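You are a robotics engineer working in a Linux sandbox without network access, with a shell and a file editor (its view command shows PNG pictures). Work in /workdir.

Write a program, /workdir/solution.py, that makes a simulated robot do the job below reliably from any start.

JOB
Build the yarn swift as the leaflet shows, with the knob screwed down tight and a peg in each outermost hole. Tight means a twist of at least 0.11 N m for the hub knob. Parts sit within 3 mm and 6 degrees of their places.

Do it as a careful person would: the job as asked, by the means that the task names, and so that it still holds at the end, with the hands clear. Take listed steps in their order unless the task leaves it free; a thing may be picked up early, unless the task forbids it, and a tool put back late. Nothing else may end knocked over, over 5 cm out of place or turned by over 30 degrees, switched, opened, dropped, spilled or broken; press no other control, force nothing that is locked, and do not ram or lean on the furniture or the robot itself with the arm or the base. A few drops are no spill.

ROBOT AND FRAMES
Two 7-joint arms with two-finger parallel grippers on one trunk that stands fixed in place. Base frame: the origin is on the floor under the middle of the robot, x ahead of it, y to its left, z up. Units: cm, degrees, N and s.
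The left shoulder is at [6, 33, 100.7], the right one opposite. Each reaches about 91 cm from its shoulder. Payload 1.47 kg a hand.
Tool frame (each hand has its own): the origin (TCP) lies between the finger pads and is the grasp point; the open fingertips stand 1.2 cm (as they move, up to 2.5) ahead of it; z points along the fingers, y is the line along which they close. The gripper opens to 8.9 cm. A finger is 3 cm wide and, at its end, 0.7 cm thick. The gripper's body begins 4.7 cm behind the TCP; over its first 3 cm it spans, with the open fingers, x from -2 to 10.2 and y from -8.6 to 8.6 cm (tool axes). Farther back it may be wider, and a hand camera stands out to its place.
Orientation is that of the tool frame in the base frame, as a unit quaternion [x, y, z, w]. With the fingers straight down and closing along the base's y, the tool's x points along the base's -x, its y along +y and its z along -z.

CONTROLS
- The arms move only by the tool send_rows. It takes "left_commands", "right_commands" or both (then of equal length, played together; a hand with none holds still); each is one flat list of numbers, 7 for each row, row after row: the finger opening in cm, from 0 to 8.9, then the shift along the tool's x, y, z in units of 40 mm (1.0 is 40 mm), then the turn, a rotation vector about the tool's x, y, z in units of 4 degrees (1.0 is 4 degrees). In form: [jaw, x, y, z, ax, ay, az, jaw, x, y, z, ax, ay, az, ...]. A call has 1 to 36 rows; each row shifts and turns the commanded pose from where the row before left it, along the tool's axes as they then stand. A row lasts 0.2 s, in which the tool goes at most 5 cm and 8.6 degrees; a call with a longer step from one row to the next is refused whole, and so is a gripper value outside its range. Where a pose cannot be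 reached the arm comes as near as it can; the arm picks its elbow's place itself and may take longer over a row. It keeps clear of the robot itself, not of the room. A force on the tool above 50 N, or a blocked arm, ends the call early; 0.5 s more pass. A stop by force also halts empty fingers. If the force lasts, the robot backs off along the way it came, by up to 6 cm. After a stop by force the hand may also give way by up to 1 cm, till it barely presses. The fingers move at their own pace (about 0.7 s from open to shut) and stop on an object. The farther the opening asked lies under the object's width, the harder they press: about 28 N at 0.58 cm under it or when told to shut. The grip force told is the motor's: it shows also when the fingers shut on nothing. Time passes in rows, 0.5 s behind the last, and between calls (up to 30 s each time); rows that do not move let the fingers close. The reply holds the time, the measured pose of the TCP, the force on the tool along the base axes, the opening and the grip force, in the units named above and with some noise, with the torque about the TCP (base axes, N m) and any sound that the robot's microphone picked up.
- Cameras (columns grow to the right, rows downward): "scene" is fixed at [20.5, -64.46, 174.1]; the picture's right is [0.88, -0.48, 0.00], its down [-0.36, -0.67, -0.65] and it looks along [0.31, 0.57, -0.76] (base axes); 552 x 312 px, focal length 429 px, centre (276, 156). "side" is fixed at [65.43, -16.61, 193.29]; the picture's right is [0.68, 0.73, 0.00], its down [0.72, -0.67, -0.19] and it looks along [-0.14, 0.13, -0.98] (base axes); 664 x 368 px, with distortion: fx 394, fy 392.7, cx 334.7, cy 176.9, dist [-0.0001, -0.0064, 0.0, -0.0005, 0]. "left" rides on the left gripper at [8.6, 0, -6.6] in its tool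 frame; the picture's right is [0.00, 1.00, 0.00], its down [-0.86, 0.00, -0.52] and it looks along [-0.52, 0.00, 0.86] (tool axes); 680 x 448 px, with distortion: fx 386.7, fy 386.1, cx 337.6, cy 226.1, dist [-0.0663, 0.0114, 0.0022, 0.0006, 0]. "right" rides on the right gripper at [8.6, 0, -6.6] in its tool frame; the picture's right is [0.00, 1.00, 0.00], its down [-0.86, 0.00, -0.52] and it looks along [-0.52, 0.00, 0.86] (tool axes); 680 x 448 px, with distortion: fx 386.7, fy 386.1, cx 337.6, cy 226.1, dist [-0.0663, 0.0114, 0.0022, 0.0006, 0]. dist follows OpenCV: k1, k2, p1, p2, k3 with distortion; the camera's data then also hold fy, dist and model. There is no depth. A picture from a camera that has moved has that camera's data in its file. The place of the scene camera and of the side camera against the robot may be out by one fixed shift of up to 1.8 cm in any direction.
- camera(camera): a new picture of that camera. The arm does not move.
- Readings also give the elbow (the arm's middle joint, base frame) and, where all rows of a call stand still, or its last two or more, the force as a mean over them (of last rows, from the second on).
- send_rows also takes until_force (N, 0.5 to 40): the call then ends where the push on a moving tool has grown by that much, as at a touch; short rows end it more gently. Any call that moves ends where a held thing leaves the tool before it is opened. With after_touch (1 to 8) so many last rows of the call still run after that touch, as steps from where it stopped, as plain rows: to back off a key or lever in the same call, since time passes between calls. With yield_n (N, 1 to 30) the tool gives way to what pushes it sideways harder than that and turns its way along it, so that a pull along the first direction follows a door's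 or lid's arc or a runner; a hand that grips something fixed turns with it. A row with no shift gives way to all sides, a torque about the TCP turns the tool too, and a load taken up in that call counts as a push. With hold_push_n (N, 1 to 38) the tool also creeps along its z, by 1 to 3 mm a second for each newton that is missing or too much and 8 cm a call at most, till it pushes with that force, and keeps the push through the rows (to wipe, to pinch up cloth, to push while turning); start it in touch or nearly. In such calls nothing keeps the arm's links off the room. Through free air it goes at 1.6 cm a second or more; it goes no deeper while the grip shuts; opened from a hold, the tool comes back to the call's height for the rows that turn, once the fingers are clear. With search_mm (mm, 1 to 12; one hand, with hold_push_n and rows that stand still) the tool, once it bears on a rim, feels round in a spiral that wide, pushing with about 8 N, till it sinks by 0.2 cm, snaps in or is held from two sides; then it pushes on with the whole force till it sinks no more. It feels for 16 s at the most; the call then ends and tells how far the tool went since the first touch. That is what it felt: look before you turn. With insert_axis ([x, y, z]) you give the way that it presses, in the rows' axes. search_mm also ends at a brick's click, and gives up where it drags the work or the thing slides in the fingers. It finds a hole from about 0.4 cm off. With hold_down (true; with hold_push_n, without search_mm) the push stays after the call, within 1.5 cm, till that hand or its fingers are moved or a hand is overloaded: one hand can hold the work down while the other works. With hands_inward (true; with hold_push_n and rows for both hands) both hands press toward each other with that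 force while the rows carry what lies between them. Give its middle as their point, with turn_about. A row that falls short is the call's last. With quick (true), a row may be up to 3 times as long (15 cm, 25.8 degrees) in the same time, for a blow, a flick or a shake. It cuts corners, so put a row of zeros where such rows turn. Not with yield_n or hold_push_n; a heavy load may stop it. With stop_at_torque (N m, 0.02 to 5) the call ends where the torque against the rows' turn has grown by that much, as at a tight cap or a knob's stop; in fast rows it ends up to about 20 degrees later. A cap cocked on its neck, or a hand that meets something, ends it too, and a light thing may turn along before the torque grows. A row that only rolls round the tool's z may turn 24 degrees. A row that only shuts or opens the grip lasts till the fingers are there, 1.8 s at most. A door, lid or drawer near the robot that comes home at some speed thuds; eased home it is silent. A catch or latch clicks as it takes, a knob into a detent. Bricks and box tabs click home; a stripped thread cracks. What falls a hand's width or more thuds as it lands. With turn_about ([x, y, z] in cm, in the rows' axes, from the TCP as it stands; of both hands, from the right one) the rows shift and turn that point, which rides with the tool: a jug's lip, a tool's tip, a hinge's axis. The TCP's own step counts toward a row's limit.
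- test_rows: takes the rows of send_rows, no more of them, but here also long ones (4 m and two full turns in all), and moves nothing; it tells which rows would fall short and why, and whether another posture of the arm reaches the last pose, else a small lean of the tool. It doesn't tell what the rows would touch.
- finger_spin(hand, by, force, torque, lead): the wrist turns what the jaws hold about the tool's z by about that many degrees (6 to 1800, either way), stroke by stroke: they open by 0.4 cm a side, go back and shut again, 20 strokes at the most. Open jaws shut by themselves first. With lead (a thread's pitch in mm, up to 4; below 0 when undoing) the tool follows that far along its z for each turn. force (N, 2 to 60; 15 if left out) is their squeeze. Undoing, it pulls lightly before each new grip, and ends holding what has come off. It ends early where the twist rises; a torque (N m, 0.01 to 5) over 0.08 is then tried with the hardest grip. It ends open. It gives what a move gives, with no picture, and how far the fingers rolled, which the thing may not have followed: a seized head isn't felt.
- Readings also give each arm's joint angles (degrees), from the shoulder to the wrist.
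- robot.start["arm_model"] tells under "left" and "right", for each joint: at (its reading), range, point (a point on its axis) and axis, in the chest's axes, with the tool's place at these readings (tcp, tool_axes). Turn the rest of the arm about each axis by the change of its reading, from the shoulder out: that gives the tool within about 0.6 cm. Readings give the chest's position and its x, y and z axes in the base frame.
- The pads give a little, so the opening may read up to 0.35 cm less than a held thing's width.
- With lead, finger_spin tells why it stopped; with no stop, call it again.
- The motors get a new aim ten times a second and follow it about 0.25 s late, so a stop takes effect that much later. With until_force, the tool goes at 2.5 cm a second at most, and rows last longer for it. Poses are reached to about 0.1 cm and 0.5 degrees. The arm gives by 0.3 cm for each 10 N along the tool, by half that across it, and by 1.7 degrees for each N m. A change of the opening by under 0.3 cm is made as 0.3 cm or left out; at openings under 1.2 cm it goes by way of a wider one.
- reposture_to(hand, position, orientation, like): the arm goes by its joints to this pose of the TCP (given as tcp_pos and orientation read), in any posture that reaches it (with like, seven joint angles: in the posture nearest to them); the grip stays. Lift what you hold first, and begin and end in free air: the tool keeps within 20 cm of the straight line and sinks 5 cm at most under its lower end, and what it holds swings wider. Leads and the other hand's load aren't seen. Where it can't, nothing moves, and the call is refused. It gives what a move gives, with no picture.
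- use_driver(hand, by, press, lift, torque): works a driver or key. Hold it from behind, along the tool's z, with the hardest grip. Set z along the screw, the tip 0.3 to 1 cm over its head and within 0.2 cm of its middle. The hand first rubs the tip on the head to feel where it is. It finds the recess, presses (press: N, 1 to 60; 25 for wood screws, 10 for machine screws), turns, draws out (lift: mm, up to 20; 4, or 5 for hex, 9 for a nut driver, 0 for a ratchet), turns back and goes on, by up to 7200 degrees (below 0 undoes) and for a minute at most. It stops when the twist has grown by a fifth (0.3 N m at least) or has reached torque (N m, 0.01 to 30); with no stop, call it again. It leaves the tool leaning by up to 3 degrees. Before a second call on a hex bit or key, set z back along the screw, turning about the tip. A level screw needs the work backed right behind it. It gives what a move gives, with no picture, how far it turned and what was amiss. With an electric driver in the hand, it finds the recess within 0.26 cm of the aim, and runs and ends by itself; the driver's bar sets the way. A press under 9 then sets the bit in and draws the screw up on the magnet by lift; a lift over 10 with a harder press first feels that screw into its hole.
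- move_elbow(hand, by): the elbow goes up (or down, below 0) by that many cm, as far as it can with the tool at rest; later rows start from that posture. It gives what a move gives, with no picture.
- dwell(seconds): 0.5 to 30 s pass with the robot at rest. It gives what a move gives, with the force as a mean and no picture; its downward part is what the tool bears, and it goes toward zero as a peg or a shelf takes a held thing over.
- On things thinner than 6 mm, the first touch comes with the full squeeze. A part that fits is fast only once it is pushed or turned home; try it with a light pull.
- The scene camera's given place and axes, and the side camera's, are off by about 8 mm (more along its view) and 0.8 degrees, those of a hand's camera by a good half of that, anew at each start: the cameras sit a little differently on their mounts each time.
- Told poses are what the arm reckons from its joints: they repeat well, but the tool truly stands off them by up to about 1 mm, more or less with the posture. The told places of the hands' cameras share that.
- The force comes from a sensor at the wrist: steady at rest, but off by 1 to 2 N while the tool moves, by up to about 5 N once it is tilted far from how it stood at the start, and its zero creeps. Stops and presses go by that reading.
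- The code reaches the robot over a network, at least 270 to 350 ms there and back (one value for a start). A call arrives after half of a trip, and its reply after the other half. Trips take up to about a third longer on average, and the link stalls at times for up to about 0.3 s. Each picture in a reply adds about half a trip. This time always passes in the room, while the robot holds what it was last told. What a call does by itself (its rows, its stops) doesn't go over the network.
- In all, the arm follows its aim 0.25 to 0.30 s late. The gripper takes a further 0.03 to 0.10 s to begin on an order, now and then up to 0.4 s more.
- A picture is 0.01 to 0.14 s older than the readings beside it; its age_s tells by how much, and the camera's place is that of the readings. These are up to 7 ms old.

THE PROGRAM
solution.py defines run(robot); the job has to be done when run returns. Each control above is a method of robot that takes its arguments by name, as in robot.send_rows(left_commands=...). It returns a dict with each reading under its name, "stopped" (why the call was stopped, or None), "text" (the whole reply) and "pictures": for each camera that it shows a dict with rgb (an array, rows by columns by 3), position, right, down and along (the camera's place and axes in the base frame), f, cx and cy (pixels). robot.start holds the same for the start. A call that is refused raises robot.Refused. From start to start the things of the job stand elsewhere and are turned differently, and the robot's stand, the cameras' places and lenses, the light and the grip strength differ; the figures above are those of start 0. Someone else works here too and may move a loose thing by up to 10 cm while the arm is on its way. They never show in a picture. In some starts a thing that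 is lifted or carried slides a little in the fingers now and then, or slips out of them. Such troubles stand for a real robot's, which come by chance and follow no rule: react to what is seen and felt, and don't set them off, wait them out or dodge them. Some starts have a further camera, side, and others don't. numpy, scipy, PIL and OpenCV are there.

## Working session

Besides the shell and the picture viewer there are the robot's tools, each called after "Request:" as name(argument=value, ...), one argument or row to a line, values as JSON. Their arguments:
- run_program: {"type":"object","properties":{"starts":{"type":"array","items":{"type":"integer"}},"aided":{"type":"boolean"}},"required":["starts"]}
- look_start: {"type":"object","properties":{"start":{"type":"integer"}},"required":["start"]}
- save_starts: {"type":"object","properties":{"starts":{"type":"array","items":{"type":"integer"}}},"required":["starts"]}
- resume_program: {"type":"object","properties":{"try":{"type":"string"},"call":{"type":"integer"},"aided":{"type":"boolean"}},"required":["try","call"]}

Start 0 reads:
clock: 0.0
left_tcp_pos: [34.8, 17.88, 110.43]
left_orientation: [0.0, 1.0, 0.001, 0.0]
left_force: [0.0, 0.0, 0.0]
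left_wrist_torque: [0.0, 0.0, 0.0]
left_opening: 8.89
left_grasp_force: 0.0
left_joint angles: [52.3, -30.9, -17.5, 121.3, -8.9, 88.5, -142.6]
left_elbow: [0.69, 42.5, 128.39]
right_tcp_pos: [44.28, -67.64, 101.36]
right_orientation: [0.0, 1.0, 0.0, 0.0]
right_force: [0.0, 0.0, 0.0]
right_wrist_torque: [0.0, 0.0, 0.0]
right_opening: 8.89
right_grasp_force: 0.0
right_joint angles: [-39.0, 7.5, -3.4, 100.2, 0.5, 72.4, 137.5]
right_elbow: [12.79, -38.89, 129.09]
chest position: [0.0, 0.02, 100.7]
chest axes: [[1.0, 0.0004, 0.0], [-0.0004, 1.0, 0.0], [0.0, 0.0, 1.0]]
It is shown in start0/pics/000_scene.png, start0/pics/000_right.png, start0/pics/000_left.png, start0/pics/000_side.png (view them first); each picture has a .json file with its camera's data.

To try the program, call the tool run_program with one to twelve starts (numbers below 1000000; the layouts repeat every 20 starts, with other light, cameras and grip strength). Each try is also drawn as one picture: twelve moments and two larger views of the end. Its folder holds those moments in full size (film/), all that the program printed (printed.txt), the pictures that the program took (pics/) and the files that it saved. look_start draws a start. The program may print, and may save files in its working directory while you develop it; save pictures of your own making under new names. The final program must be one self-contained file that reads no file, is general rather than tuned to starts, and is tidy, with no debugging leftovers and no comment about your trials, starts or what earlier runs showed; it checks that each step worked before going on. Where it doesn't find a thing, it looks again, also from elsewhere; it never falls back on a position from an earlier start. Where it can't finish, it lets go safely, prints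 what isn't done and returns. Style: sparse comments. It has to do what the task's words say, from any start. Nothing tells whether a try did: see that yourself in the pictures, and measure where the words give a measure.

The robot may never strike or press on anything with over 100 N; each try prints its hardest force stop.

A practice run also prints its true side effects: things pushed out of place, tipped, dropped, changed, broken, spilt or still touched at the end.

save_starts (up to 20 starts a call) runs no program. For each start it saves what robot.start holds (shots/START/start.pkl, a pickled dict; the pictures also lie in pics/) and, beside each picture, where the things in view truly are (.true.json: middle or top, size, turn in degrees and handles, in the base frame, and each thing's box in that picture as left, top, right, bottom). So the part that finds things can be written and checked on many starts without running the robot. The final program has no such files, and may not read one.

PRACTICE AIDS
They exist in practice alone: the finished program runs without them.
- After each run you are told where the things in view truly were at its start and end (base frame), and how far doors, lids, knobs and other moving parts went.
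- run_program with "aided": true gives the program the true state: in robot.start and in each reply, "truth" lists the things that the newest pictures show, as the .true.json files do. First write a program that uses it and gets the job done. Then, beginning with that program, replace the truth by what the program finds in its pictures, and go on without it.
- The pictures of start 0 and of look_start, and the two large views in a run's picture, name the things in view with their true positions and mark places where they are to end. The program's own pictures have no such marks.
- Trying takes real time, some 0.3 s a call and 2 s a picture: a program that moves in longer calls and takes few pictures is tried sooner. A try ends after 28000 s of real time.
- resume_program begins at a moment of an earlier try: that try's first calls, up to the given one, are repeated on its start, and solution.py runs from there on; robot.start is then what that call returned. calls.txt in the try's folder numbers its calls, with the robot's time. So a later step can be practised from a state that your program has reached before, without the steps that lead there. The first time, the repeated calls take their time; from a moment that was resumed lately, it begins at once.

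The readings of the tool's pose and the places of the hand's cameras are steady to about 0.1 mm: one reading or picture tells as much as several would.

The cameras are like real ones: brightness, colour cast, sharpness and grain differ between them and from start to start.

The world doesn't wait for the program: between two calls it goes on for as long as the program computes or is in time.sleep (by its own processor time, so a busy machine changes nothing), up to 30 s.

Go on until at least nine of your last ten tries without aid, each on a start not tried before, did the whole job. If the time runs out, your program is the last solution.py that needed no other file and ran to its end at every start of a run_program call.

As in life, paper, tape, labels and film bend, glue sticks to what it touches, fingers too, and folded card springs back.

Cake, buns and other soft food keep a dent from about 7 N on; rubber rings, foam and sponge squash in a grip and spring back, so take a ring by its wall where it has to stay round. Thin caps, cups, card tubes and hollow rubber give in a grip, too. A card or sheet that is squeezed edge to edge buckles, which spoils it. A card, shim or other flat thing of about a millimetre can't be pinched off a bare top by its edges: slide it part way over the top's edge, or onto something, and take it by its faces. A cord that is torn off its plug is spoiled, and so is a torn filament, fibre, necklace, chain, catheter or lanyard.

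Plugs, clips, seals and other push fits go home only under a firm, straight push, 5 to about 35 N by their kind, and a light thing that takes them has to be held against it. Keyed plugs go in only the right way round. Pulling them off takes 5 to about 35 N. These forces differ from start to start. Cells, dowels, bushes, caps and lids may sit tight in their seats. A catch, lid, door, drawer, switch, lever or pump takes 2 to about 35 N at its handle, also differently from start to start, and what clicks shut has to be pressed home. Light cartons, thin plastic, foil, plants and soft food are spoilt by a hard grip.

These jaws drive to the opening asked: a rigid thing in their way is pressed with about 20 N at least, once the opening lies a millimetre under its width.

```bash
cd /workdir; ls -laR . | head -60; for f in start0/pics/*.json; do echo $f; cat $f; echo; done; nproc; free -g; python3 -c "import cv2, scipy, numpy, sys; print(cv2.__version__, scipy.__version__, numpy.__version__, sys.version)"
```

```text
.:
total 16
drwxr-xr-x  4 agent agent 4096 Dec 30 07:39 .
drwxr-xr-x 22 root  root  4096 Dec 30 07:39 ..
drwxr-xr-x  2 agent agent 4096 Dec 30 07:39 pics
drwxr-xr-x  3 agent agent 4096 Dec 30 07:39 start0

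./pics:
total 8
drwxr-xr-x 2 agent agent 4096 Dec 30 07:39 .
drwxr-xr-x 4 agent agent 4096 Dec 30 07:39 ..

./start0:
total 12
drwxr-xr-x 3 agent agent 4096 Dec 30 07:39 .
drwxr-xr-x 4 agent agent 4096 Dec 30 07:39 ..
drwxr-xr-x 2 agent agent 4096 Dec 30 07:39 pics

./start0/pics:
total 1552
drwxr-xr-x 2 agent agent   4096 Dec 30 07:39 .
drwxr-xr-x 3 agent agent   4096 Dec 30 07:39 ..
-rw-r--r-- 1 agent agent    269 Jan  1  1970 000_left.json
-rw-r--r-- 1 agent agent 411124 Jan  1  1970 000_left.png
-rw-r--r-- 1 agent agent    272 Jan  1  1970 000_right.json
-rw-r--r-- 1 agent agent 433827 Jan  1  1970 000_right.png
-rw-r--r-- 1 agent agent    195 Jan  1  1970 000_scene.json
-rw-r--r-- 1 agent agent 314584 Jan  1  1970 000_scene.png
-rw-r--r-- 1 agent agent    272 Jan  1  1970 000_side.json
-rw-r--r-- 1 agent agent 397374 Jan  1  1970 000_side.png
start0/pics/000_left.json
{"position": [26.21, 17.89, 117.04], "right": [0.0016, 1.0, 0.0025], "down": [0.8554, -0.0026, 0.518], "along": [0.518, 0.0014, -0.8554], "f": 386.7, "cx": 337.6, "cy": 226.1, "fy": 386.1, "dist": [-0.0663, 0.0114, 0.0022, 0.0006, 0], "model": "radial", "age_s": 0.042}
start0/pics/000_right.json
{"position": [35.54, -67.78, 107.97], "right": [0.0009, 1.0, 0.0014], "down": [0.8554, -0.0015, 0.5179], "along": [0.5179, 0.0007, -0.8554], "f": 386.7, "cx": 337.6, "cy": 226.1, "fy": 386.1, "dist": [-0.0663, 0.0114, 0.0022, 0.0006, 0], "model": "radial", "age_s": 0.044}
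start0/pics/000_scene.json
{"position": [20.5, -64.46, 174.1], "right": [0.8795, -0.4759, 0.0], "down": [-0.3608, -0.6668, -0.6521], "along": [0.3103, 0.5735, -0.7581], "f": 428.6, "cx": 276.0, "cy": 156.0, "age_s": 0.088}
start0/pics/000_side.json
{"position": [65.43, -16.61, 193.29], "right": [0.6787, 0.7344, 0.0], "down": [0.7213, -0.6666, -0.188], "along": [-0.1381, 0.1276, -0.9822], "f": 394.0, "cx": 334.7, "cy": 176.9, "fy": 392.7, "dist": [-0.0001, -0.0064, 0.0, -0.0005, 0], "model": "radial", "age_s": 0.111}
2
               total        used        free      shared  buff/cache   available
Mem:               3           0           3           0           0           3
Swap:              0           0           0
4.12.0 1.16.1 2.3.5 3.13.15 (main, Aug  5 2026, 12:25:43) [GCC 15.3.0]
```

View /workdir/start0/pics/000_scene.png

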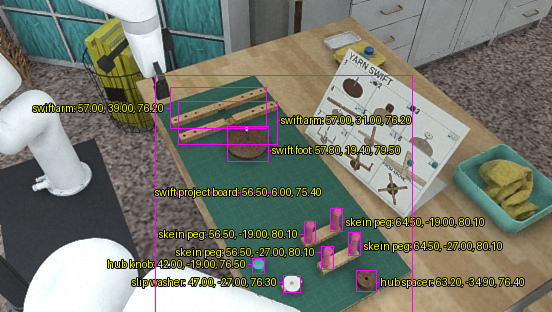

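View /workdir/start0/pics/000_right.png

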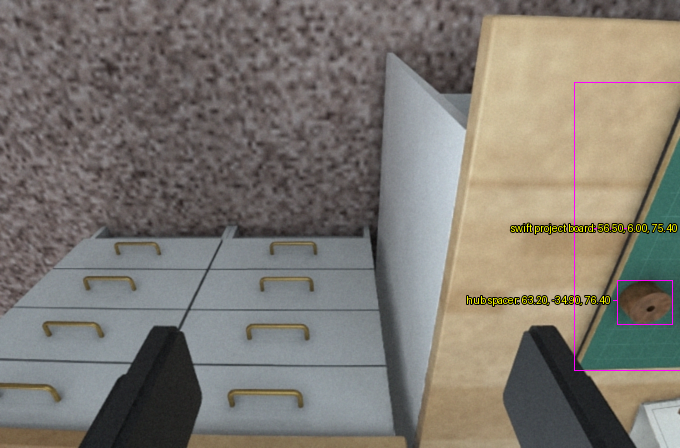

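View /workdir/start0/pics/000_left.png

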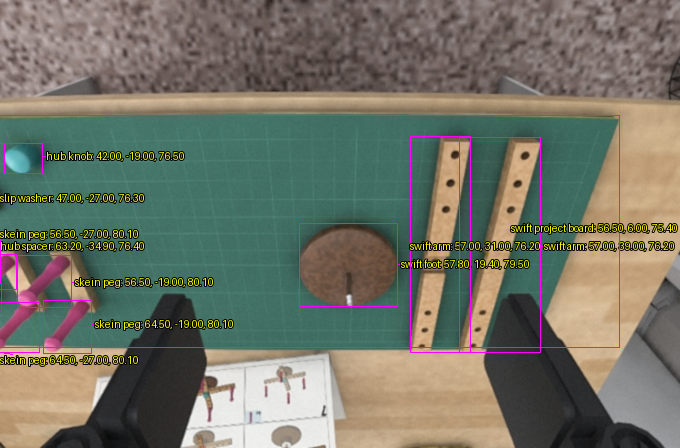

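View /workdir/start0/pics/000_side.png

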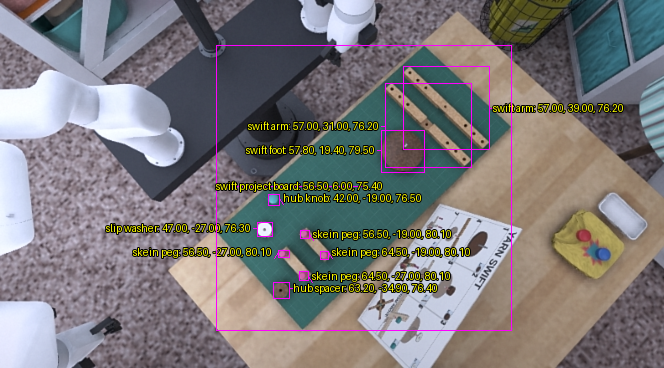

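Request:
save_starts(
  starts=[0,1,2,3,4,5,6,7,8,9,10,11,12,13,14,15,16,17,18,19],
)

```text
shots/0: start.pkl, pics/000_scene.true.json, pics/000_right.true.json, pics/000_left.true.json, pics/000_side.true.json
shots/1: start.pkl, pics/000_scene.true.json, pics/000_right.true.json, pics/000_left.true.json, pics/000_side.true.json
shots/2: start.pkl, pics/000_scene.true.json, pics/000_right.true.json, pics/000_left.true.json, pics/000_side.true.json
shots/3: start.pkl, pics/000_scene.true.json, pics/000_right.true.json, pics/000_left.true.json, pics/000_side.true.json
shots/4: start.pkl, pics/000_scene.true.json, pics/000_right.true.json, pics/000_left.true.json, pics/000_side.true.json
shots/5: start.pkl, pics/000_scene.true.json, pics/000_right.true.json, pics/000_left.true.json, pics/000_side.true.json
shots/6: start.pkl, pics/000_scene.true.json, pics/000_right.true.json, pics/000_left.true.json, pics/000_side.true.json
shots/7: start.pkl, pics/000_scene.true.json, pics/000_right.true.json, pics/000_left.true.json, pics/000_side.true.json
shots/8: start.pkl, pics/000_scene.true.json, pics/000_right.true.json, pics/000_left.true.json, pics/000_side.true.json
shots/9: start.pkl, pics/000_scene.true.json, pics/000_right.true.json, pics/000_left.true.json, pics/000_side.true.json
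shots/10: start.pkl, pics/000_scene.true.json, pics/000_right.true.json, pics/000_left.true.json, pics/000_side.true.json
shots/11: start.pkl, pics/000_scene.true.json, pics/000_right.true.json, pics/000_left.true.json, pics/000_side.true.json
shots/12: start.pkl, pics/000_scene.true.json, pics/000_right.true.json, pics/000_left.true.json, pics/000_side.true.json
shots/13: start.pkl, pics/000_scene.true.json, pics/000_right.true.json, pics/000_left.true.json, pics/000_side.true.json
shots/14: start.pkl, pics/000_scene.true.json, pics/000_right.true.json, pics/000_left.true.json, pics/000_side.true.json
shots/15: start.pkl, pics/000_scene.true.json, pics/000_right.true.json, pics/000_left.true.json, pics/000_side.true.json
shots/16: start.pkl, pics/000_scene.true.json, pics/000_right.true.json, pics/000_left.true.json, pics/000_side.true.json
shots/17: start.pkl, pics/000_scene.true.json, pics/000_right.true.json, pics/000_left.true.json, pics/000_side.true.json
shots/18: start.pkl, pics/000_scene.true.json, pics/000_right.true.json, pics/000_left.true.json, pics/000_side.true.json
shots/19: start.pkl, pics/000_scene.true.json, pics/000_right.true.json, pics/000_left.true.json, pics/000_side.true.json
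```

```bash
cd /workdir; ls shots/0 shots/0/pics; cat shots/0/pics/000_side.true.json; echo; python3 -c "
import pickle,pprint
d=pickle.load(open('shots/0/start.pkl','rb'))
for k,v in d.items():
    if k=='pictures':
        for c,p in v.items(): print(c,{a:(b.shape if hasattr(b,'shape') else b) for a,b in p.items()})
    else: print(k, ':', v)
"
```

```text
shots/0:
pics
start.pkl

shots/0/pics:
000_left.json
000_left.png
000_left.true.json
000_right.json
000_right.png
000_right.true.json
000_scene.json
000_scene.png
000_scene.true.json
000_side.json
000_side.png
000_side.true.json
{"time_s": 0.0, "things": [{"name": "swift foot", "centre": [57.8, 19.4, 79.5], "size": [13.0, 13.0, 8.3], "yaw": -76.0, "tilt": 0, "foot_top_z": [75.3, 83.6], "box": [381, 130, 424, 172]}, {"name": "hub spacer", "centre": [63.2, -34.9, 76.4], "size": [4.4, 4.4, 2.2], "yaw": -149.0, "tilt": 0, "foot_top_z": [75.3, 77.5], "box": [273, 282, 289, 298]}, {"name": "slip washer", "centre": [47.0, -27.0, 76.3], "size": [4.2, 4.2, 0.4], "yaw": 90.0, "tilt": 0, "foot_top_z": [76.1, 76.5], "box": [257, 222, 272, 236]}, {"name": "swift arm", "centre": [57.0, 31.0, 76.2], "size": [34.0, 2.8, 1.8], "yaw": -180.0, "tilt": 0, "foot_top_z": [75.3, 77.1], "box": [385, 83, 471, 167]}, {"name": "swift arm", "centre": [57.0, 39.0, 76.2], "size": [34.0, 2.8, 1.8], "yaw": -180.0, "tilt": 180, "foot_top_z": [75.3, 77.1], "box": [403, 66, 489, 149]}, {"name": "skein peg", "centre": [56.5, -19.0, 80.1], "size": [2.2, 2.2, 9.5], "yaw": 90.0, "tilt": 0, "foot_top_z": [75.4, 84.9], "box": [300, 230, 309, 238]}, {"name": "skein peg", "centre": [64.5, -19.0, 80.1], "size": [2.2, 2.2, 9.5], "yaw": 90.0, "tilt": 0, "foot_top_z": [75.4, 84.9], "box": [320, 251, 328, 259]}, {"name": "skein peg", "centre": [56.5, -27.0, 80.1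], "size": [2.2, 2.2, 9.5], "yaw": 90.0, "tilt": 0, "foot_top_z": [75.4, 84.9], "box": [278, 250, 289, 257]}, {"name": "skein peg", "centre": [64.5, -27.0, 80.1], "size": [2.2, 2.2, 9.5], "yaw": 90.0, "tilt": 0, "foot_top_z": [75.4, 84.9], "box": [299, 271, 308, 280]}, {"name": "hub knob", "centre": [42.0, -19.0, 76.5], "size": [3.0, 3.0, 2.5], "yaw": 88.0, "tilt": 0, "foot_top_z": [75.3, 77.8], "box": [268, 194, 279, 205]}, {"name": "swift project board", "centre": [56.5, 6.0, 75.4], "size": [88.0, 38.0, 2.9], "yaw": -90.0, "tilt": 0, "foot_top_z": [74.0, 76.9], "box": [216, 45, 511, 330]}]}
stopped : None
text : clock: 0.0
left_tcp_pos: [34.8, 17.88, 110.43]
left_orientation: [0.0, 1.0, 0.001, 0.0]
left_force: [0.0, 0.0, 0.0]
left_wrist_torque: [0.0, 0.0, 0.0]
left_opening: 8.89
left_grasp_force: 0.0
left_joint angles: [52.3, -30.9, -17.5, 121.3, -8.9, 88.5, -142.6]
left_elbow: [0.69, 42.5, 128.39]
right_tcp_pos: [44.28, -67.64, 101.36]
right_orientation: [0.0, 1.0, 0.0, 0.0]
right_force: [0.0, 0.0, 0.0]
right_wrist_torque: [0.0, 0.0, 0.0]
right_opening: 8.89
right_grasp_force: 0.0
right_joint angles: [-39.0, 7.5, -3.4, 100.2, 0.5, 72.4, 137.5]
right_elbow: [12.79, -38.89, 129.09]
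chest position: [0.0, 0.02, 100.7]
chest axes: [[1.0, 0.0004, 0.0], [-0.0004, 1.0, 0.0], [0.0, 0.0, 1.0]]
clock : 0.0
left_tcp_pos : [34.8, 17.88, 110.43]
left_orientation : [0.0, 1.0, 0.001, 0.0]
left_force : [0.0, 0.0, 0.0]
left_wrist_torque : [0.0, 0.0, 0.0]
left_opening : 8.89
left_grasp_force : 0.0
left_joint angles : [52.3, -30.9, -17.5, 121.3, -8.9, 88.5, -142.6]
left_elbow : [0.69, 42.5, 128.39]
right_tcp_pos : [44.28, -67.64, 101.36]
right_orientation : [0.0, 1.0, 0.0, 0.0]
right_force : [0.0, 0.0, 0.0]
right_wrist_torque : [0.0, 0.0, 0.0]
right_opening : 8.89
right_grasp_force : 0.0
right_joint angles : [-39.0, 7.5, -3.4, 100.2, 0.5, 72.4, 137.5]
right_elbow : [12.79, -38.89, 129.09]
chest position : [0.0, 0.02, 100.7]
chest axes : [[1.0, 0.0004, 0.0], [-0.0004, 1.0, 0.0], [0.0, 0.0, 1.0]]
scene {'position': (3,), 'right': (3,), 'down': (3,), 'along': (3,), 'f': 428.6, 'cx': 276.0, 'cy': 156.0, 'age_s': 0.088, 'rgb': (312, 552, 3)}
right {'position': (3,), 'right': (3,), 'down': (3,), 'along': (3,), 'f': 386.7, 'cx': 337.6, 'cy': 226.1, 'fy': 386.1, 'dist': (5,), 'model': 'radial', 'age_s': 0.044, 'rgb': (448, 680, 3)}
left {'position': (3,), 'right': (3,), 'down': (3,), 'along': (3,), 'f': 386.7, 'cx': 337.6, 'cy': 226.1, 'fy': 386.1, 'dist': (5,), 'model': 'radial', 'age_s': 0.042, 'rgb': (448, 680, 3)}
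side {'position': (3,), 'right': (3,), 'down': (3,), 'along': (3,), 'f': 394.0, 'cx': 334.7, 'cy': 176.9, 'fy': 392.7, 'dist': (5,), 'model': 'radial', 'age_s': 0.111, 'rgb': (368, 664, 3)}
arm_model : {'left': {'at': [52.35, -30.87, -17.5, 121.3, -8.92, 88.47, -142.6], 'range': [[-175.0, 175.0], [-116.0, 118.0], [-175.0, 175.0], [-3.0, 181.0], [-175.0, 175.0], [-95.0, 178.0], [-175.0, 175.0]], 'point': [[6.0, 33.0, 0.0], [6.0, 33.0, 0.0], [-3.19, 44.9, 25.15], [0.69, 42.47, 27.72], [28.77, 22.47, 34.42], [28.77, 22.47, 34.42], [34.8, 17.86, 24.71]], 'axis': [[0.0, 0.0, -1.0], [0.7917, 0.6109, 0.0], [0.3135, -0.4063, -0.8583], [0.5973, 0.787, -0.1543], [-0.7936, 0.6078, 0.0278], [0.6081, 0.7939, 0.0007], [0.0004, -0.0012, 1.0]], 'slides': [False, False, False, False, False, False, False], 'tcp': [34.79, 17.88, 9.73], 'tool_axes': [[-1.0, 0.0009, 0.0004], [0.0009, 1.0, 0.0012], [-0.0004, 0.0012, -1.0]]}, 'right': {'at': [-39.01, 7.52, -3.41, 100.17, 0.47, 72.35, 137.48], 'range': [[-175.0, 175.0], [-116.0, 118.0], [-175.0, 175.0], [-3.0, 181.0], [-175.0, 175.0], [-95.0, 178.0], [-175.0, 175.0]], 'point': [[6.0, -33.0, 0.0], [6.0, -33.0, 0.0], [8.98, -35.41, 29.05], [12.82, -38.93, 28.36], [38.64, -62.53, 25.35], [38.64, -62.53, 25.35], [44.24, -67.66, 15.64]], 'axis': [[0.0, 0.0, 1.0], [0.6294, 0.7771, 0.0], [0.1017, -0.0823, 0.9914], [0.6741, 0.7386, -0.0078], [0.7021, -0.6441, -0.3036], [0.676, 0.7369, 0.0001], [-0.0003, 0.0004, -1.0]], 'slides': [False, False, False, False, False, False, False], 'tcp': [44.24, -67.66, 0.66], 'tool_axes': [[-1.0, 0.0001, 0.0003], [0.0001, 1.0, 0.0004], [-0.0003, 0.0004, -1.0]]}}
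```

```bash
cd /workdir; cat > /tmp/list.py <<'E'
import json,glob,pickle
for s in range(20):
    th={}
    d=pickle.load(open(f'shots/{s}/start.pkl','rb'))
    for f in glob.glob(f'shots/{s}/pics/*.true.json'):
        for t in json.load(open(f))['things']:
            th[(t['name'],tuple(t['centre']))]=t
    print('---',s,list(d['pictures']),d['left_tcp_pos'],d['right_tcp_pos'],d['chest position'], d['pictures']['scene']['position'], d['pictures']['left']['rgb'].shape, d['pictures']['left']['f'])
    for k,t in sorted(th.items()):
        print('   ',t['name'],t['centre'],t['size'],t['yaw'],t['tilt'],t['foot_top_z'], {a:b for a,b in t.items() if a not in('name','centre','size','yaw','tilt','foot_top_z','box')} or '')
E
python3 /tmp/list.py
```

```text
--- 0 ['scene', 'right', 'left', 'side'] [34.8, 17.88, 110.43] [44.28, -67.64, 101.36] [0.0, 0.02, 100.7] [ 20.5  -64.46 174.1 ] (448, 680, 3) 386.7
    hub knob [42.0, -19.0, 76.5] [3.0, 3.0, 2.5] 88.0 0 [75.3, 77.8] 
    hub spacer [63.2, -34.9, 76.4] [4.4, 4.4, 2.2] -149.0 0 [75.3, 77.5] 
    skein peg [56.5, -27.0, 80.1] [2.2, 2.2, 9.5] 90.0 0 [75.4, 84.9] 
    skein peg [56.5, -19.0, 80.1] [2.2, 2.2, 9.5] 90.0 0 [75.4, 84.9] 
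    skein peg [64.5, -27.0, 80.1] [2.2, 2.2, 9.5] 90.0 0 [75.4, 84.9] 
    skein peg [64.5, -19.0, 80.1] [2.2, 2.2, 9.5] 90.0 0 [75.4, 84.9] 
    slip washer [47.0, -27.0, 76.3] [4.2, 4.2, 0.4] 90.0 0 [76.1, 76.5] 
    swift arm [57.0, 31.0, 76.2] [34.0, 2.8, 1.8] -180.0 0 [75.3, 77.1] 
    swift arm [57.0, 39.0, 76.2] [34.0, 2.8, 1.8] -180.0 180 [75.3, 77.1] 
    swift foot [57.8, 19.4, 79.5] [13.0, 13.0, 8.3] -76.0 0 [75.3, 83.6] 
    swift project board [56.5, 6.0, 75.4] [88.0, 38.0, 2.9] -90.0 0 [74.0, 76.9] 
--- 1 ['scene', 'right', 'left', 'side'] [37.43, 27.26, 109.82] [43.82, -15.06, 106.49] [-0.01, -0.01, 100.69] [ -1.66 -22.85 159.53] (448, 680, 3) 386.7
    hub knob [49.4, 30.9, 76.5] [3.0, 3.0, 2.5] -163.0 0 [75.3, 77.8] 
    hub spacer [43.8, -20.9, 76.4] [4.4, 4.4, 2.2] 132.0 0 [75.3, 77.5] 
    skein peg [45.3, -5.0, 80.1] [2.2, 2.2, 9.5] 90.0 0 [75.4, 84.9] 
    skein peg [45.4, -13.0, 80.1] [2.2, 2.2, 9.5] 90.0 0 [75.4, 84.9] 
    skein peg [53.3, -5.0, 80.1] [2.2, 2.2, 9.5] 90.0 0 [75.4, 84.9] 
    skein peg [53.4, -13.0, 80.1] [2.2, 2.2, 9.5] 90.0 0 [75.4, 84.9] 
    slip washer [35.9, -13.0, 76.3] [4.2, 4.2, 0.4] 90.0 0 [76.1, 76.5] 
    swift arm [43.7, 42.0, 76.2] [34.0, 2.8, 1.8] -1.0 0 [75.3, 77.1] 
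    swift arm [45.8, 53.0, 76.2] [34.0, 2.8, 1.8] -180.0 180 [75.3, 77.1] 
    swift foot [40.1, 9.8, 79.5] [13.0, 13.0, 8.3] -134.0 0 [75.3, 83.6] 
    swift project board [45.3, 20.0, 75.4] [88.0, 38.0, 2.9] -90.0 0 [74.0, 76.9] 
--- 2 ['scene', 'right', 'left', 'side'] [44.86, 11.38, 102.28] [40.98, -21.56, 107.14] [0.01, -0.0, 100.69] [ 28.98 -70.65 140.43] (448, 680, 3) 386.7
    hub knob [36.2, -15.6, 76.5] [3.0, 3.0, 2.5] -53.0 0 [75.3, 77.8] 
    hub spacer [54.2, 2.7, 76.4] [4.4, 4.4, 2.2] -136.0 0 [75.3, 77.5] 
    skein peg [45.2, -22.2, 80.1] [2.2, 2.2, 9.5] 90.0 0 [75.4, 84.9] 
    skein peg [45.3, -30.2, 80.1] [2.2, 2.2, 9.5] 90.0 0 [75.4, 84.9] 
    skein peg [53.2, -22.1, 80.1] [2.2, 2.2, 9.5] 90.0 0 [75.4, 84.9] 
    skein peg [53.3, -30.1, 80.1] [2.2, 2.2, 9.5] 90.0 0 [75.4, 84.9] 
    slip washer [35.8, -30.3, 76.3] [4.2, 4.2, 0.4] 90.0 0 [76.1, 76.5] 
    swift arm [45.4, 35.8, 76.2] [34.0, 2.8, 1.8] -180.0 180 [75.3, 77.1] 
    swift arm [46.2, 17.8, 76.2] [34.0, 2.8, 1.8] 175.0 0 [75.3, 77.1] 
    swift foot [34.2, 3.3, 79.5] [13.0, 13.0, 8.3] -32.0 0 [75.3, 83.6] 
    swift project board [45.1, 2.8, 75.4] [88.0, 38.0, 2.9] -90.0 0 [74.0, 76.9] 
    yarn swift leaflet [81.0, -2.5, 87.3] [42.0, 19.3, 26.5] -88.0 0 [74.0, 100.5] 
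--- 3 ['scene', 'right', 'left', 'side'] [41.48, 20.48, 104.56] [37.33, -11.82, 106.69] [0.01, -0.01, 100.71] [ 96.76  59.64 187.15] (448, 680, 3) 386.7
    hub knob [23.3, -4.3, 76.5] [3.0, 3.0, 2.5] 74.0 0 [75.3, 77.8] 
    hub spacer [28.3, 19.2, 76.4] [4.4, 4.4, 2.2] 84.0 0 [75.3, 77.5] 
    skein peg [41.3, -12.2, 80.1] [2.2, 2.2, 9.5] 91.0 0 [75.4, 84.9] 
    skein peg [41.4, -20.2, 80.1] [2.2, 2.2, 9.5] 91.0 0 [75.4, 84.9] 
    skein peg [49.3, -12.1, 80.1] [2.2, 2.2, 9.5] 91.0 0 [75.4, 84.9] 
    skein peg [49.4, -20.1, 80.1] [2.2, 2.2, 9.5] 91.0 0 [75.4, 84.9] 
    slip washer [31.9, -20.4, 76.3] [4.2, 4.2, 0.4] 91.0 0 [76.1, 76.5] 
    swift arm [41.1, 45.8, 76.2] [34.0, 2.8, 1.8] -179.0 180 [75.3, 77.1] 
    swift arm [41.2, 37.8, 76.2] [34.0, 2.8, 1.8] -179.0 0 [75.3, 77.1] 
    swift foot [47.7, 14.0, 79.5] [13.0, 13.0, 8.3] 9.0 0 [75.3, 83.6] 
    swift project board [41.0, 12.8, 75.4] [88.0, 38.0, 2.9] -89.0 0 [74.0, 76.9] 
    yarn swift leaflet [74.8, 5.8, 87.3] [42.0, 19.3, 26.5] -92.0 0 [74.0, 100.5] 
--- 4 ['scene', 'right', 'left', 'side'] [56.45, 31.64, 101.17] [36.59, -13.92, 110.48] [-0.01, 0.0, 100.7] [  1.93 -90.53 213.78] (448, 680, 3) 386.7
    hub knob [65.2, -11.1, 76.5] [3.0, 3.0, 2.5] 142.0 0 [75.3, 77.8] 
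    hub spacer [66.6, 5.5, 76.4] [4.4, 4.4, 2.2] -97.0 0 [75.3, 77.5] 
    skein peg [51.0, -11.9, 80.1] [2.2, 2.2, 9.5] 90.0 0 [75.4, 84.9] 
    skein peg [51.1, -19.9, 80.1] [2.2, 2.2, 9.5] 90.0 0 [75.4, 84.9] 
    skein peg [59.0, -11.8, 80.1] [2.2, 2.2, 9.5] 90.0 0 [75.4, 84.9] 
    skein peg [59.1, -19.8, 80.1] [2.2, 2.2, 9.5] 90.0 0 [75.4, 84.9] 
    slip washer [41.6, -20.0, 76.3] [4.2, 4.2, 0.4] 90.0 0 [76.1, 76.5] 
    swift arm [51.1, 38.1, 76.2] [34.0, 2.8, 1.8] -180.0 0 [75.3, 77.1] 
    swift arm [51.1, 46.1, 76.2] [34.0, 2.8, 1.8] -180.0 180 [75.3, 77.1] 
    swift foot [45.0, 20.5, 79.5] [13.0, 13.0, 8.3] -20.0 0 [75.3, 83.6] 
    swift project board [50.8, 13.1, 75.4] [88.0, 38.0, 2.9] -90.0 0 [74.0, 76.9] 
    yarn swift leaflet [86.1, 3.9, 87.3] [42.0, 19.3, 26.5] -83.0 0 [74.0, 100.5] 
--- 5 ['scene', 'right', 'left', 'side'] [44.55, 12.56, 103.1] [40.5, -22.42, 107.34] [0.01, -0.01, 100.71] [ 71.81 -43.34 161.33] (448, 680, 3) 386.7
    hub knob [46.6, -37.0, 76.5] [3.0, 3.0, 2.5] -55.0 0 [75.3, 77.8] 
    hub spacer [31.4, -7.9, 76.4] [4.4, 4.4, 2.2] -174.0 0 [75.3, 77.5] 
    skein peg [41.3, -22.4, 80.1] [2.2, 2.2, 9.5] 90.0 0 [75.4, 84.9] 
    skein peg [41.4, -30.4, 80.1] [2.2, 2.2, 9.5] 90.0 0 [75.4, 84.9] 
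    skein peg [49.3, -22.4, 80.1] [2.2, 2.2, 9.5] 90.0 0 [75.4, 84.9] 
    skein peg [49.4, -30.4, 80.1] [2.2, 2.2, 9.5] 90.0 0 [75.4, 84.9] 
    slip washer [31.9, -30.4, 76.3] [4.2, 4.2, 0.4] 90.0 0 [76.1, 76.5] 
    swift arm [38.7, 26.2, 76.2] [34.0, 2.8, 1.8] 13.0 0 [75.3, 77.1] 
    swift arm [41.7, 35.6, 76.2] [34.0, 2.8, 1.8] -180.0 180 [75.3, 77.1] 
    swift foot [29.6, 10.3, 79.5] [13.0, 13.0, 8.3] 95.0 0 [75.3, 83.6] 
    swift project board [41.3, 2.6, 75.4] [88.0, 38.0, 2.9] -90.0 0 [74.0, 76.9] 
    yarn swift leaflet [76.2, -5.3, 87.3] [42.0, 19.3, 26.5] -82.0 0 [74.0, 100.5] 
--- 6 ['scene', 'right', 'left', 'side'] [38.56, 6.92, 105.4] [40.99, -28.49, 108.47] [-0.0, -0.01, 100.71] [ 35.69 -67.71 150.6 ] (448, 680, 3) 386.7
    hub knob [38.8, 9.5, 76.5] [3.0, 3.0, 2.5] -130.0 0 [75.3, 77.8] 
    hub spacer [50.5, -37.4, 76.4] [4.4, 4.4, 2.2] -102.0 0 [75.3, 77.5] 
    skein peg [51.1, -32.3, 80.1] [2.2, 2.2, 9.5] 90.0 0 [75.4, 84.9] 
    skein peg [51.1, -24.3, 80.1] [2.2, 2.2, 9.5] 90.0 0 [75.4, 84.9] 
    skein peg [59.1, -32.3, 80.1] [2.2, 2.2, 9.5] 90.0 0 [75.4, 84.9] 
    skein peg [59.1, -24.3, 80.1] [2.2, 2.2, 9.5] 90.0 0 [75.4, 84.9] 
    slip washer [41.6, -32.3, 76.3] [4.2, 4.2, 0.4] 90.0 0 [76.1, 76.5] 
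    swift arm [51.7, 25.7, 76.2] [34.0, 2.8, 1.8] 180.0 0 [75.3, 77.1] 
    swift arm [51.7, 33.7, 76.2] [34.0, 2.8, 1.8] 180.0 180 [75.3, 77.1] 
    swift foot [52.4, -4.9, 79.5] [13.0, 13.0, 8.3] -87.0 0 [75.3, 83.6] 
    swift project board [51.1, 0.7, 75.4] [88.0, 38.0, 2.9] -90.0 0 [74.0, 76.9] 
--- 7 ['scene', 'right', 'left', 'side'] [44.22, 13.66, 100.63] [43.62, -15.51, 99.78] [-0.01, 0.01, 100.7] [ 14.47  80.06 136.87] (448, 680, 3) 386.7
    hub knob [54.2, -23.8, 76.5] [3.0, 3.0, 2.5] 149.0 0 [75.3, 77.8] 
    hub spacer [38.1, 20.5, 76.4] [4.4, 4.4, 2.2] 167.0 0 [75.3, 77.5] 
    skein peg [51.1, -11.4, 80.1] [2.2, 2.2, 9.5] 91.0 0 [75.4, 84.9] 
    skein peg [51.2, -19.4, 80.1] [2.2, 2.2, 9.5] 91.0 0 [75.4, 84.9] 
    skein peg [59.1, -11.3, 80.1] [2.2, 2.2, 9.5] 91.0 0 [75.4, 84.9] 
    skein peg [59.2, -19.3, 80.1] [2.2, 2.2, 9.5] 91.0 0 [75.4, 84.9] 
    slip washer [41.7, -19.5, 76.3] [4.2, 4.2, 0.4] 91.0 0 [76.1, 76.5] 
    swift arm [49.2, 30.4, 76.2] [34.0, 2.8, 1.8] -14.0 0 [75.3, 77.1] 
    swift arm [50.8, 46.6, 76.2] [34.0, 2.8, 1.8] -179.0 180 [75.3, 77.1] 
    swift foot [58.0, -0.6, 79.5] [13.0, 13.0, 8.3] -9.0 0 [75.3, 83.6] 
    swift project board [50.8, 13.6, 75.4] [88.0, 38.0, 2.9] -89.0 0 [74.0, 76.9] 
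    yarn swift leaflet [83.9, 24.6, 87.3] [42.0, 19.3, 26.5] -83.0 0 [74.0, 100.5] 
--- 8 ['scene', 'right', 'left', 'side'] [36.11, 15.14, 110.01] [46.32, -65.22, 102.7] [-0.01, 0.01, 100.69] [ 24.1  -66.76 173.09] (448, 680, 3) 386.7
    hub knob [59.0, -27.9, 76.5] [3.0, 3.0, 2.5] -126.0 0 [75.3, 77.8] 
    hub spacer [53.1, -5.2, 76.4] [4.4, 4.4, 2.2] -86.0 0 [75.3, 77.5] 
    skein peg [55.9, -21.2, 80.1] [2.2, 2.2, 9.5] 89.0 0 [75.4, 84.9] 
    skein peg [56.0, -13.2, 80.1] [2.2, 2.2, 9.5] 89.0 0 [75.4, 84.9] 
    skein peg [63.9, -21.3, 80.1] [2.2, 2.2, 9.5] 89.0 0 [75.4, 84.9] 
    skein peg [64.0, -13.3, 80.1] [2.2, 2.2, 9.5] 89.0 0 [75.4, 84.9] 
    slip washer [46.4, -21.1, 76.3] [4.2, 4.2, 0.4] 89.0 0 [76.1, 76.5] 
    swift arm [57.1, 44.8, 76.2] [34.0, 2.8, 1.8] 179.0 180 [75.3, 77.1] 
    swift arm [63.3, 37.0, 76.2] [34.0, 2.8, 1.8] 2.0 0 [75.3, 77.1] 
    swift foot [45.5, 17.7, 79.5] [13.0, 13.0, 8.3] -118.0 0 [75.3, 83.6] 
    swift project board [56.2, 11.8, 75.4] [88.0, 38.0, 2.9] -91.0 0 [74.0, 76.9] 
--- 9 ['scene', 'right', 'left', 'side'] [38.73, 30.63, 106.6] [39.01, -3.26, 106.01] [-0.02, -0.01, 100.68] [ 15.35 -56.92 136.62] (448, 680, 3) 386.7
    hub knob [55.4, -19.0, 76.5] [3.0, 3.0, 2.5] -84.0 0 [75.3, 77.8] 
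    hub spacer [33.4, 11.4, 76.4] [4.4, 4.4, 2.2] -72.0 0 [75.3, 77.5] 
    skein peg [41.5, -17.0, 80.1] [2.2, 2.2, 9.5] 90.0 0 [75.4, 84.9] 
    skein peg [41.5, -9.0, 80.1] [2.2, 2.2, 9.5] 90.0 0 [75.4, 84.9] 
    skein peg [49.5, -17.0, 80.1] [2.2, 2.2, 9.5] 90.0 0 [75.4, 84.9] 
    skein peg [49.5, -9.0, 80.1] [2.2, 2.2, 9.5] 90.0 0 [75.4, 84.9] 
    slip washer [32.0, -17.0, 76.3] [4.2, 4.2, 0.4] 90.0 0 [76.1, 76.5] 
    swift arm [42.0, 41.0, 76.2] [34.0, 2.8, 1.8] -180.0 0 [75.3, 77.1] 
    swift arm [42.0, 49.0, 76.2] [34.0, 2.8, 1.8] -180.0 180 [75.3, 77.1] 
    swift foot [42.7, 26.8, 79.5] [13.0, 13.0, 8.3] 126.0 0 [75.3, 83.6] 
    swift project board [41.5, 16.0, 75.4] [88.0, 38.0, 2.9] -90.0 0 [74.0, 76.9] 
--- 10 ['scene', 'right', 'left', 'side'] [37.31, 11.85, 109.93] [41.61, -20.36, 108.81] [-0.0, 0.0, 100.7] [ 20.59  78.58 134.96] (448, 680, 3) 386.7
    hub knob [59.7, -28.4, 76.5] [3.0, 3.0, 2.5] -92.0 0 [75.3, 77.8] 
    hub spacer [61.5, -0.9, 76.4] [4.4, 4.4, 2.2] -156.0 0 [75.3, 77.5] 
    skein peg [56.7, -14.2, 80.1] [2.2, 2.2, 9.5] 90.0 0 [75.4, 84.9] 
    skein peg [56.8, -22.2, 80.1] [2.2, 2.2, 9.5] 90.0 0 [75.4, 84.9] 
    skein peg [64.7, -14.1, 80.1] [2.2, 2.2, 9.5] 90.0 0 [75.4, 84.9] 
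    skein peg [64.8, -22.1, 80.1] [2.2, 2.2, 9.5] 90.0 0 [75.4, 84.9] 
    slip washer [47.3, -22.3, 76.3] [4.2, 4.2, 0.4] 90.0 0 [76.1, 76.5] 
    swift arm [56.3, 28.2, 76.2] [34.0, 2.8, 1.8] -164.0 0 [75.3, 77.1] 
    swift arm [56.7, 43.8, 76.2] [34.0, 2.8, 1.8] -180.0 180 [75.3, 77.1] 
    swift foot [48.1, 8.3, 79.5] [13.0, 13.0, 8.3] 137.0 0 [75.3, 83.6] 
    swift project board [56.5, 10.8, 75.4] [88.0, 38.0, 2.9] -90.0 0 [74.0, 76.9] 
--- 11 ['scene', 'right', 'left', 'side'] [44.74, 30.53, 100.21] [50.42, -8.03, 100.95] [-0.01, 0.01, 100.69] [ 26.08  80.46 145.38] (448, 680, 3) 386.7
    hub knob [47.1, -27.5, 76.5] [3.0, 3.0, 2.5] 61.0 0 [75.3, 77.8] 
    hub spacer [30.2, -4.1, 76.4] [4.4, 4.4, 2.2] 63.0 0 [75.3, 77.5] 
    skein peg [41.2, -18.4, 80.1] [2.2, 2.2, 9.5] 90.0 0 [75.4, 84.9] 
    skein peg [41.2, -10.4, 80.1] [2.2, 2.2, 9.5] 90.0 0 [75.4, 84.9] 
    skein peg [49.2, -18.4, 80.1] [2.2, 2.2, 9.5] 90.0 0 [75.4, 84.9] 
    skein peg [49.2, -10.4, 80.1] [2.2, 2.2, 9.5] 90.0 0 [75.4, 84.9] 
    slip washer [31.7, -18.4, 76.3] [4.2, 4.2, 0.4] 90.0 0 [76.1, 76.5] 
    swift arm [41.5, 39.6, 76.2] [34.0, 2.8, 1.8] -180.0 0 [75.3, 77.1] 
    swift arm [41.5, 47.6, 76.2] [34.0, 2.8, 1.8] -180.0 180 [75.3, 77.1] 
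    swift foot [32.3, 28.9, 79.5] [13.0, 13.0, 8.3] 169.0 0 [75.3, 83.6] 
    swift project board [41.1, 14.6, 75.4] [88.0, 38.0, 2.9] -90.0 0 [74.0, 76.9] 
    yarn swift leaflet [74.3, 17.0, 87.3] [42.0, 19.3, 26.5] -96.0 0 [74.0, 100.5] 
--- 12 ['scene', 'right', 'left', 'side'] [43.96, 14.53, 106.8] [42.94, -27.53, 107.9] [0.0, -0.01, 100.71] [ 34.05 -77.95 140.2 ] (448, 680, 3) 386.7
    hub knob [38.4, -31.3, 76.5] [3.0, 3.0, 2.5] 63.0 0 [75.3, 77.8] 
    hub spacer [42.0, -8.8, 76.4] [4.4, 4.4, 2.2] 45.0 0 [75.3, 77.5] 
    skein peg [56.3, -37.8, 80.1] [2.2, 2.2, 9.5] 90.0 0 [75.4, 84.9] 
    skein peg [56.4, -29.8, 80.1] [2.2, 2.2, 9.5] 90.0 0 [75.4, 84.9] 
    skein peg [64.3, -37.9, 80.1] [2.2, 2.2, 9.5] 90.0 0 [75.4, 84.9] 
    skein peg [64.4, -29.9, 80.1] [2.2, 2.2, 9.5] 90.0 0 [75.4, 84.9] 
    slip washer [46.8, -37.8, 76.3] [4.2, 4.2, 0.4] 90.0 0 [76.1, 76.5] 
    swift arm [57.2, 20.2, 76.2] [34.0, 2.8, 1.8] 180.0 0 [75.3, 77.1] 
    swift arm [57.2, 28.2, 76.2] [34.0, 2.8, 1.8] 180.0 180 [75.3, 77.1] 
    swift foot [55.1, 7.3, 79.5] [13.0, 13.0, 8.3] 105.0 0 [75.3, 83.6] 
    swift project board [56.5, -4.8, 75.4] [88.0, 38.0, 2.9] -90.0 0 [74.0, 76.9] 
--- 13 ['scene', 'right', 'left', 'side'] [38.66, 5.9, 106.13] [48.72, -27.85, 101.19] [-0.01, 0.02, 100.71] [  3.75 -38.67 157.6 ] (448, 680, 3) 386.7
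    hub knob [36.4, 9.0, 76.5] [3.0, 3.0, 2.5] 163.0 0 [75.3, 77.8] 
    hub spacer [65.4, -18.1, 76.4] [4.4, 4.4, 2.2] 25.0 0 [75.3, 77.5] 
    skein peg [51.5, -32.8, 80.1] [2.2, 2.2, 9.5] 90.0 0 [75.4, 84.9] 
    skein peg [51.5, -24.8, 80.1] [2.2, 2.2, 9.5] 90.0 0 [75.4, 84.9] 
    skein peg [59.5, -32.7, 80.1] [2.2, 2.2, 9.5] 90.0 0 [75.4, 84.9] 
    skein peg [59.5, -24.7, 80.1] [2.2, 2.2, 9.5] 90.0 0 [75.4, 84.9] 
    slip washer [42.0, -32.8, 76.3] [4.2, 4.2, 0.4] 90.0 0 [76.1, 76.5] 
    swift arm [49.3, 18.7, 76.2] [34.0, 2.8, 1.8] 173.0 0 [75.3, 77.1] 
    swift arm [51.6, 33.2, 76.2] [34.0, 2.8, 1.8] -180.0 180 [75.3, 77.1] 
    swift foot [43.9, -3.1, 79.5] [13.0, 13.0, 8.3] 61.0 0 [75.3, 83.6] 
    swift project board [51.3, 0.2, 75.4] [88.0, 38.0, 2.9] -90.0 0 [74.0, 76.9] 
--- 14 ['scene', 'right', 'left', 'side'] [55.78, 34.22, 102.59] [46.07, -4.61, 101.88] [0.0, 0.0, 100.7] [ 14.59 -86.13 162.65] (448, 680, 3) 386.7
    hub knob [32.0, 6.5, 76.5] [3.0, 3.0, 2.5] 27.0 0 [75.3, 77.8] 
    hub spacer [30.7, 26.5, 76.4] [4.4, 4.4, 2.2] 122.0 0 [75.3, 77.5] 
    skein peg [41.6, -16.3, 80.1] [2.2, 2.2, 9.5] 90.0 0 [75.4, 84.9] 
    skein peg [41.6, -8.3, 80.1] [2.2, 2.2, 9.5] 90.0 0 [75.4, 84.9] 
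    skein peg [49.6, -16.3, 80.1] [2.2, 2.2, 9.5] 90.0 0 [75.4, 84.9] 
    skein peg [49.6, -8.3, 80.1] [2.2, 2.2, 9.5] 90.0 0 [75.4, 84.9] 
    slip washer [32.1, -16.3, 76.3] [4.2, 4.2, 0.4] 90.0 0 [76.1, 76.5] 
    swift arm [42.1, 41.7, 76.2] [34.0, 2.8, 1.8] -180.0 0 [75.3, 77.1] 
    swift arm [42.1, 49.7, 76.2] [34.0, 2.8, 1.8] -180.0 180 [75.3, 77.1] 
    swift foot [51.5, 24.6, 79.5] [13.0, 13.0, 8.3] -139.0 0 [75.3, 83.6] 
    swift project board [41.6, 16.7, 75.4] [88.0, 38.0, 2.9] -90.0 0 [74.0, 76.9] 
    yarn swift leaflet [75.4, 7.6, 87.3] [42.0, 19.3, 26.5] -80.0 0 [74.0, 100.5] 
--- 15 ['scene', 'right', 'left', 'side'] [44.2, 13.77, 100.95] [44.2, -23.99, 110.01] [-0.0, -0.01, 100.7] [ 28.61 -64.39 142.96] (448, 680, 3) 386.7
    hub knob [52.2, -9.8, 76.5] [3.0, 3.0, 2.5] 117.0 0 [75.3, 77.8] 
    hub spacer [63.5, -11.9, 76.4] [4.4, 4.4, 2.2] -178.0 0 [75.3, 77.5] 
    skein peg [56.5, -27.0, 80.1] [2.2, 2.2, 9.5] 90.0 0 [75.4, 84.9] 
    skein peg [56.5, -19.0, 80.1] [2.2, 2.2, 9.5] 90.0 0 [75.4, 84.9] 
    skein peg [64.5, -27.0, 80.1] [2.2, 2.2, 9.5] 90.0 0 [75.4, 84.9] 
    skein peg [64.5, -19.0, 80.1] [2.2, 2.2, 9.5] 90.0 0 [75.4, 84.9] 
    slip washer [47.0, -27.0, 76.3] [4.2, 4.2, 0.4] 90.0 0 [76.1, 76.5] 
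    swift arm [53.4, 29.7, 76.2] [34.0, 2.8, 1.8] 171.0 0 [75.3, 77.1] 
    swift arm [57.0, 39.0, 76.2] [34.0, 2.8, 1.8] -180.0 180 [75.3, 77.1] 
    swift foot [55.0, 6.5, 79.5] [13.0, 13.0, 8.3] 114.0 0 [75.3, 83.6] 
    swift project board [56.5, 6.0, 75.4] [88.0, 38.0, 2.9] -90.0 0 [74.0, 76.9] 
--- 16 ['scene', 'right', 'left', 'side'] [42.96, 17.19, 103.12] [36.75, -13.51, 109.91] [-0.01, 0.01, 100.71] [ 41.09  79.35 144.78] (448, 680, 3) 386.7
    hub knob [60.8, -8.1, 76.5] [3.0, 3.0, 2.5] -117.0 0 [75.3, 77.8] 
    hub spacer [39.9, -30.8, 76.4] [4.4, 4.4, 2.2] -120.0 0 [75.3, 77.5] 
    skein peg [50.8, -21.7, 80.1] [2.2, 2.2, 9.5] 89.0 0 [75.4, 84.9] 
    skein peg [50.9, -13.7, 80.1] [2.2, 2.2, 9.5] 89.0 0 [75.4, 84.9] 
    skein peg [58.8, -21.8, 80.1] [2.2, 2.2, 9.5] 89.0 0 [75.4, 84.9] 
    skein peg [58.9, -13.8, 80.1] [2.2, 2.2, 9.5] 89.0 0 [75.4, 84.9] 
    slip washer [41.3, -21.6, 76.3] [4.2, 4.2, 0.4] 89.0 0 [76.1, 76.5] 
    swift arm [52.0, 36.3, 76.2] [34.0, 2.8, 1.8] 179.0 0 [75.3, 77.1] 
    swift arm [52.1, 44.3, 76.2] [34.0, 2.8, 1.8] 179.0 180 [75.3, 77.1] 
    swift foot [52.2, 14.3, 79.5] [13.0, 13.0, 8.3] -133.0 0 [75.3, 83.6] 
    swift project board [51.2, 11.3, 75.4] [88.0, 38.0, 2.9] -91.0 0 [74.0, 76.9] 
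--- 17 ['scene', 'right', 'left', 'side'] [45.43, 8.95, 100.25] [40.04, -31.5, 105.46] [-0.01, -0.02, 100.68] [ 88.71  18.91 164.54] (448, 680, 3) 386.7
    hub knob [62.5, -12.3, 76.5] [3.0, 3.0, 2.5] 63.0 0 [75.3, 77.8] 
    hub spacer [56.0, -42.0, 76.4] [4.4, 4.4, 2.2] 65.0 0 [75.3, 77.5] 
    skein peg [46.7, -33.3, 80.1] [2.2, 2.2, 9.5] 90.0 0 [75.4, 84.9] 
    skein peg [46.7, -25.3, 80.1] [2.2, 2.2, 9.5] 90.0 0 [75.4, 84.9] 
    skein peg [54.7, -33.3, 80.1] [2.2, 2.2, 9.5] 90.0 0 [75.4, 84.9] 
    skein peg [54.7, -25.3, 80.1] [2.2, 2.2, 9.5] 90.0 0 [75.4, 84.9] 
    slip washer [37.2, -33.3, 76.3] [4.2, 4.2, 0.4] 90.0 0 [76.1, 76.5] 
    swift arm [45.5, 22.6, 76.2] [34.0, 2.8, 1.8] 167.0 0 [75.3, 77.1] 
    swift arm [47.0, 32.7, 76.2] [34.0, 2.8, 1.8] -180.0 180 [75.3, 77.1] 
    swift foot [49.0, -7.0, 79.5] [13.0, 13.0, 8.3] 159.0 0 [75.3, 83.6] 
    swift project board [46.6, -0.3, 75.4] [88.0, 38.0, 2.9] -90.0 0 [74.0, 76.9] 
    yarn swift leaflet [79.0, -4.1, 87.3] [42.0, 19.3, 26.5] -90.0 0 [74.0, 100.5] 
--- 18 ['scene', 'right', 'left', 'side'] [42.81, 17.61, 100.57] [36.72, -13.63, 109.93] [0.01, 0.01, 100.71] [  8.48  82.94 135.54] (448, 680, 3) 386.7
    hub knob [62.4, 0.7, 76.5] [3.0, 3.0, 2.5] 10.0 0 [75.3, 77.8] 
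    hub spacer [40.1, -9.8, 76.4] [4.4, 4.4, 2.2] 103.0 0 [75.3, 77.5] 
    skein peg [45.4, -19.3, 80.1] [2.2, 2.2, 9.5] 90.0 0 [75.4, 84.9] 
    skein peg [45.5, -11.3, 80.1] [2.2, 2.2, 9.5] 90.0 0 [75.4, 84.9] 
    skein peg [53.4, -19.4, 80.1] [2.2, 2.2, 9.5] 90.0 0 [75.4, 84.9] 
    skein peg [53.5, -11.4, 80.1] [2.2, 2.2, 9.5] 90.0 0 [75.4, 84.9] 
    slip washer [35.9, -19.2, 76.3] [4.2, 4.2, 0.4] 90.0 0 [76.1, 76.5] 
    swift arm [44.5, 28.9, 76.2] [34.0, 2.8, 1.8] -161.0 0 [75.3, 77.1] 
    swift arm [46.4, 46.7, 76.2] [34.0, 2.8, 1.8] 180.0 180 [75.3, 77.1] 
    swift foot [58.4, 10.8, 79.5] [13.0, 13.0, 8.3] -180.0 0 [75.3, 83.6] 
    swift project board [45.7, 13.7, 75.4] [88.0, 38.0, 2.9] -90.0 0 [74.0, 76.9] 
    yarn swift leaflet [80.8, 14.8, 87.3] [42.0, 19.3, 26.5] -89.0 0 [74.0, 100.5] 
--- 19 ['scene', 'right', 'left', 'side'] [42.84, 17.64, 102.94] [40.32, -22.88, 109.65] [-0.03, 0.01, 100.7] [ 76.25 -53.5  156.45] (448, 680, 3) 386.7
    hub knob [34.2, -9.8, 76.5] [3.0, 3.0, 2.5] -161.0 0 [75.3, 77.8] 
    hub spacer [59.7, -32.5, 76.4] [4.4, 4.4, 2.2] 4.0 0 [75.3, 77.5] 
    skein peg [51.2, -17.6, 80.1] [2.2, 2.2, 9.5] 91.0 0 [75.4, 84.9] 
    skein peg [51.3, -25.6, 80.1] [2.2, 2.2, 9.5] 91.0 0 [75.4, 84.9] 
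    skein peg [59.2, -17.5, 80.1] [2.2, 2.2, 9.5] 91.0 0 [75.4, 84.9] 
    skein peg [59.3, -25.5, 80.1] [2.2, 2.2, 9.5] 91.0 0 [75.4, 84.9] 
    slip washer [41.8, -25.7, 76.3] [4.2, 4.2, 0.4] 91.0 0 [76.1, 76.5] 
    swift arm [50.8, 40.4, 76.2] [34.0, 2.8, 1.8] -179.0 180 [75.3, 77.1] 
    swift arm [52.5, 28.3, 76.2] [34.0, 2.8, 1.8] -16.0 0 [75.3, 77.1] 
    swift foot [48.7, 11.3, 79.5] [13.0, 13.0, 8.3] -34.0 0 [75.3, 83.6] 
    swift project board [50.8, 7.4, 75.4] [88.0, 38.0, 2.9] -89.0 0 [74.0, 76.9] 
```

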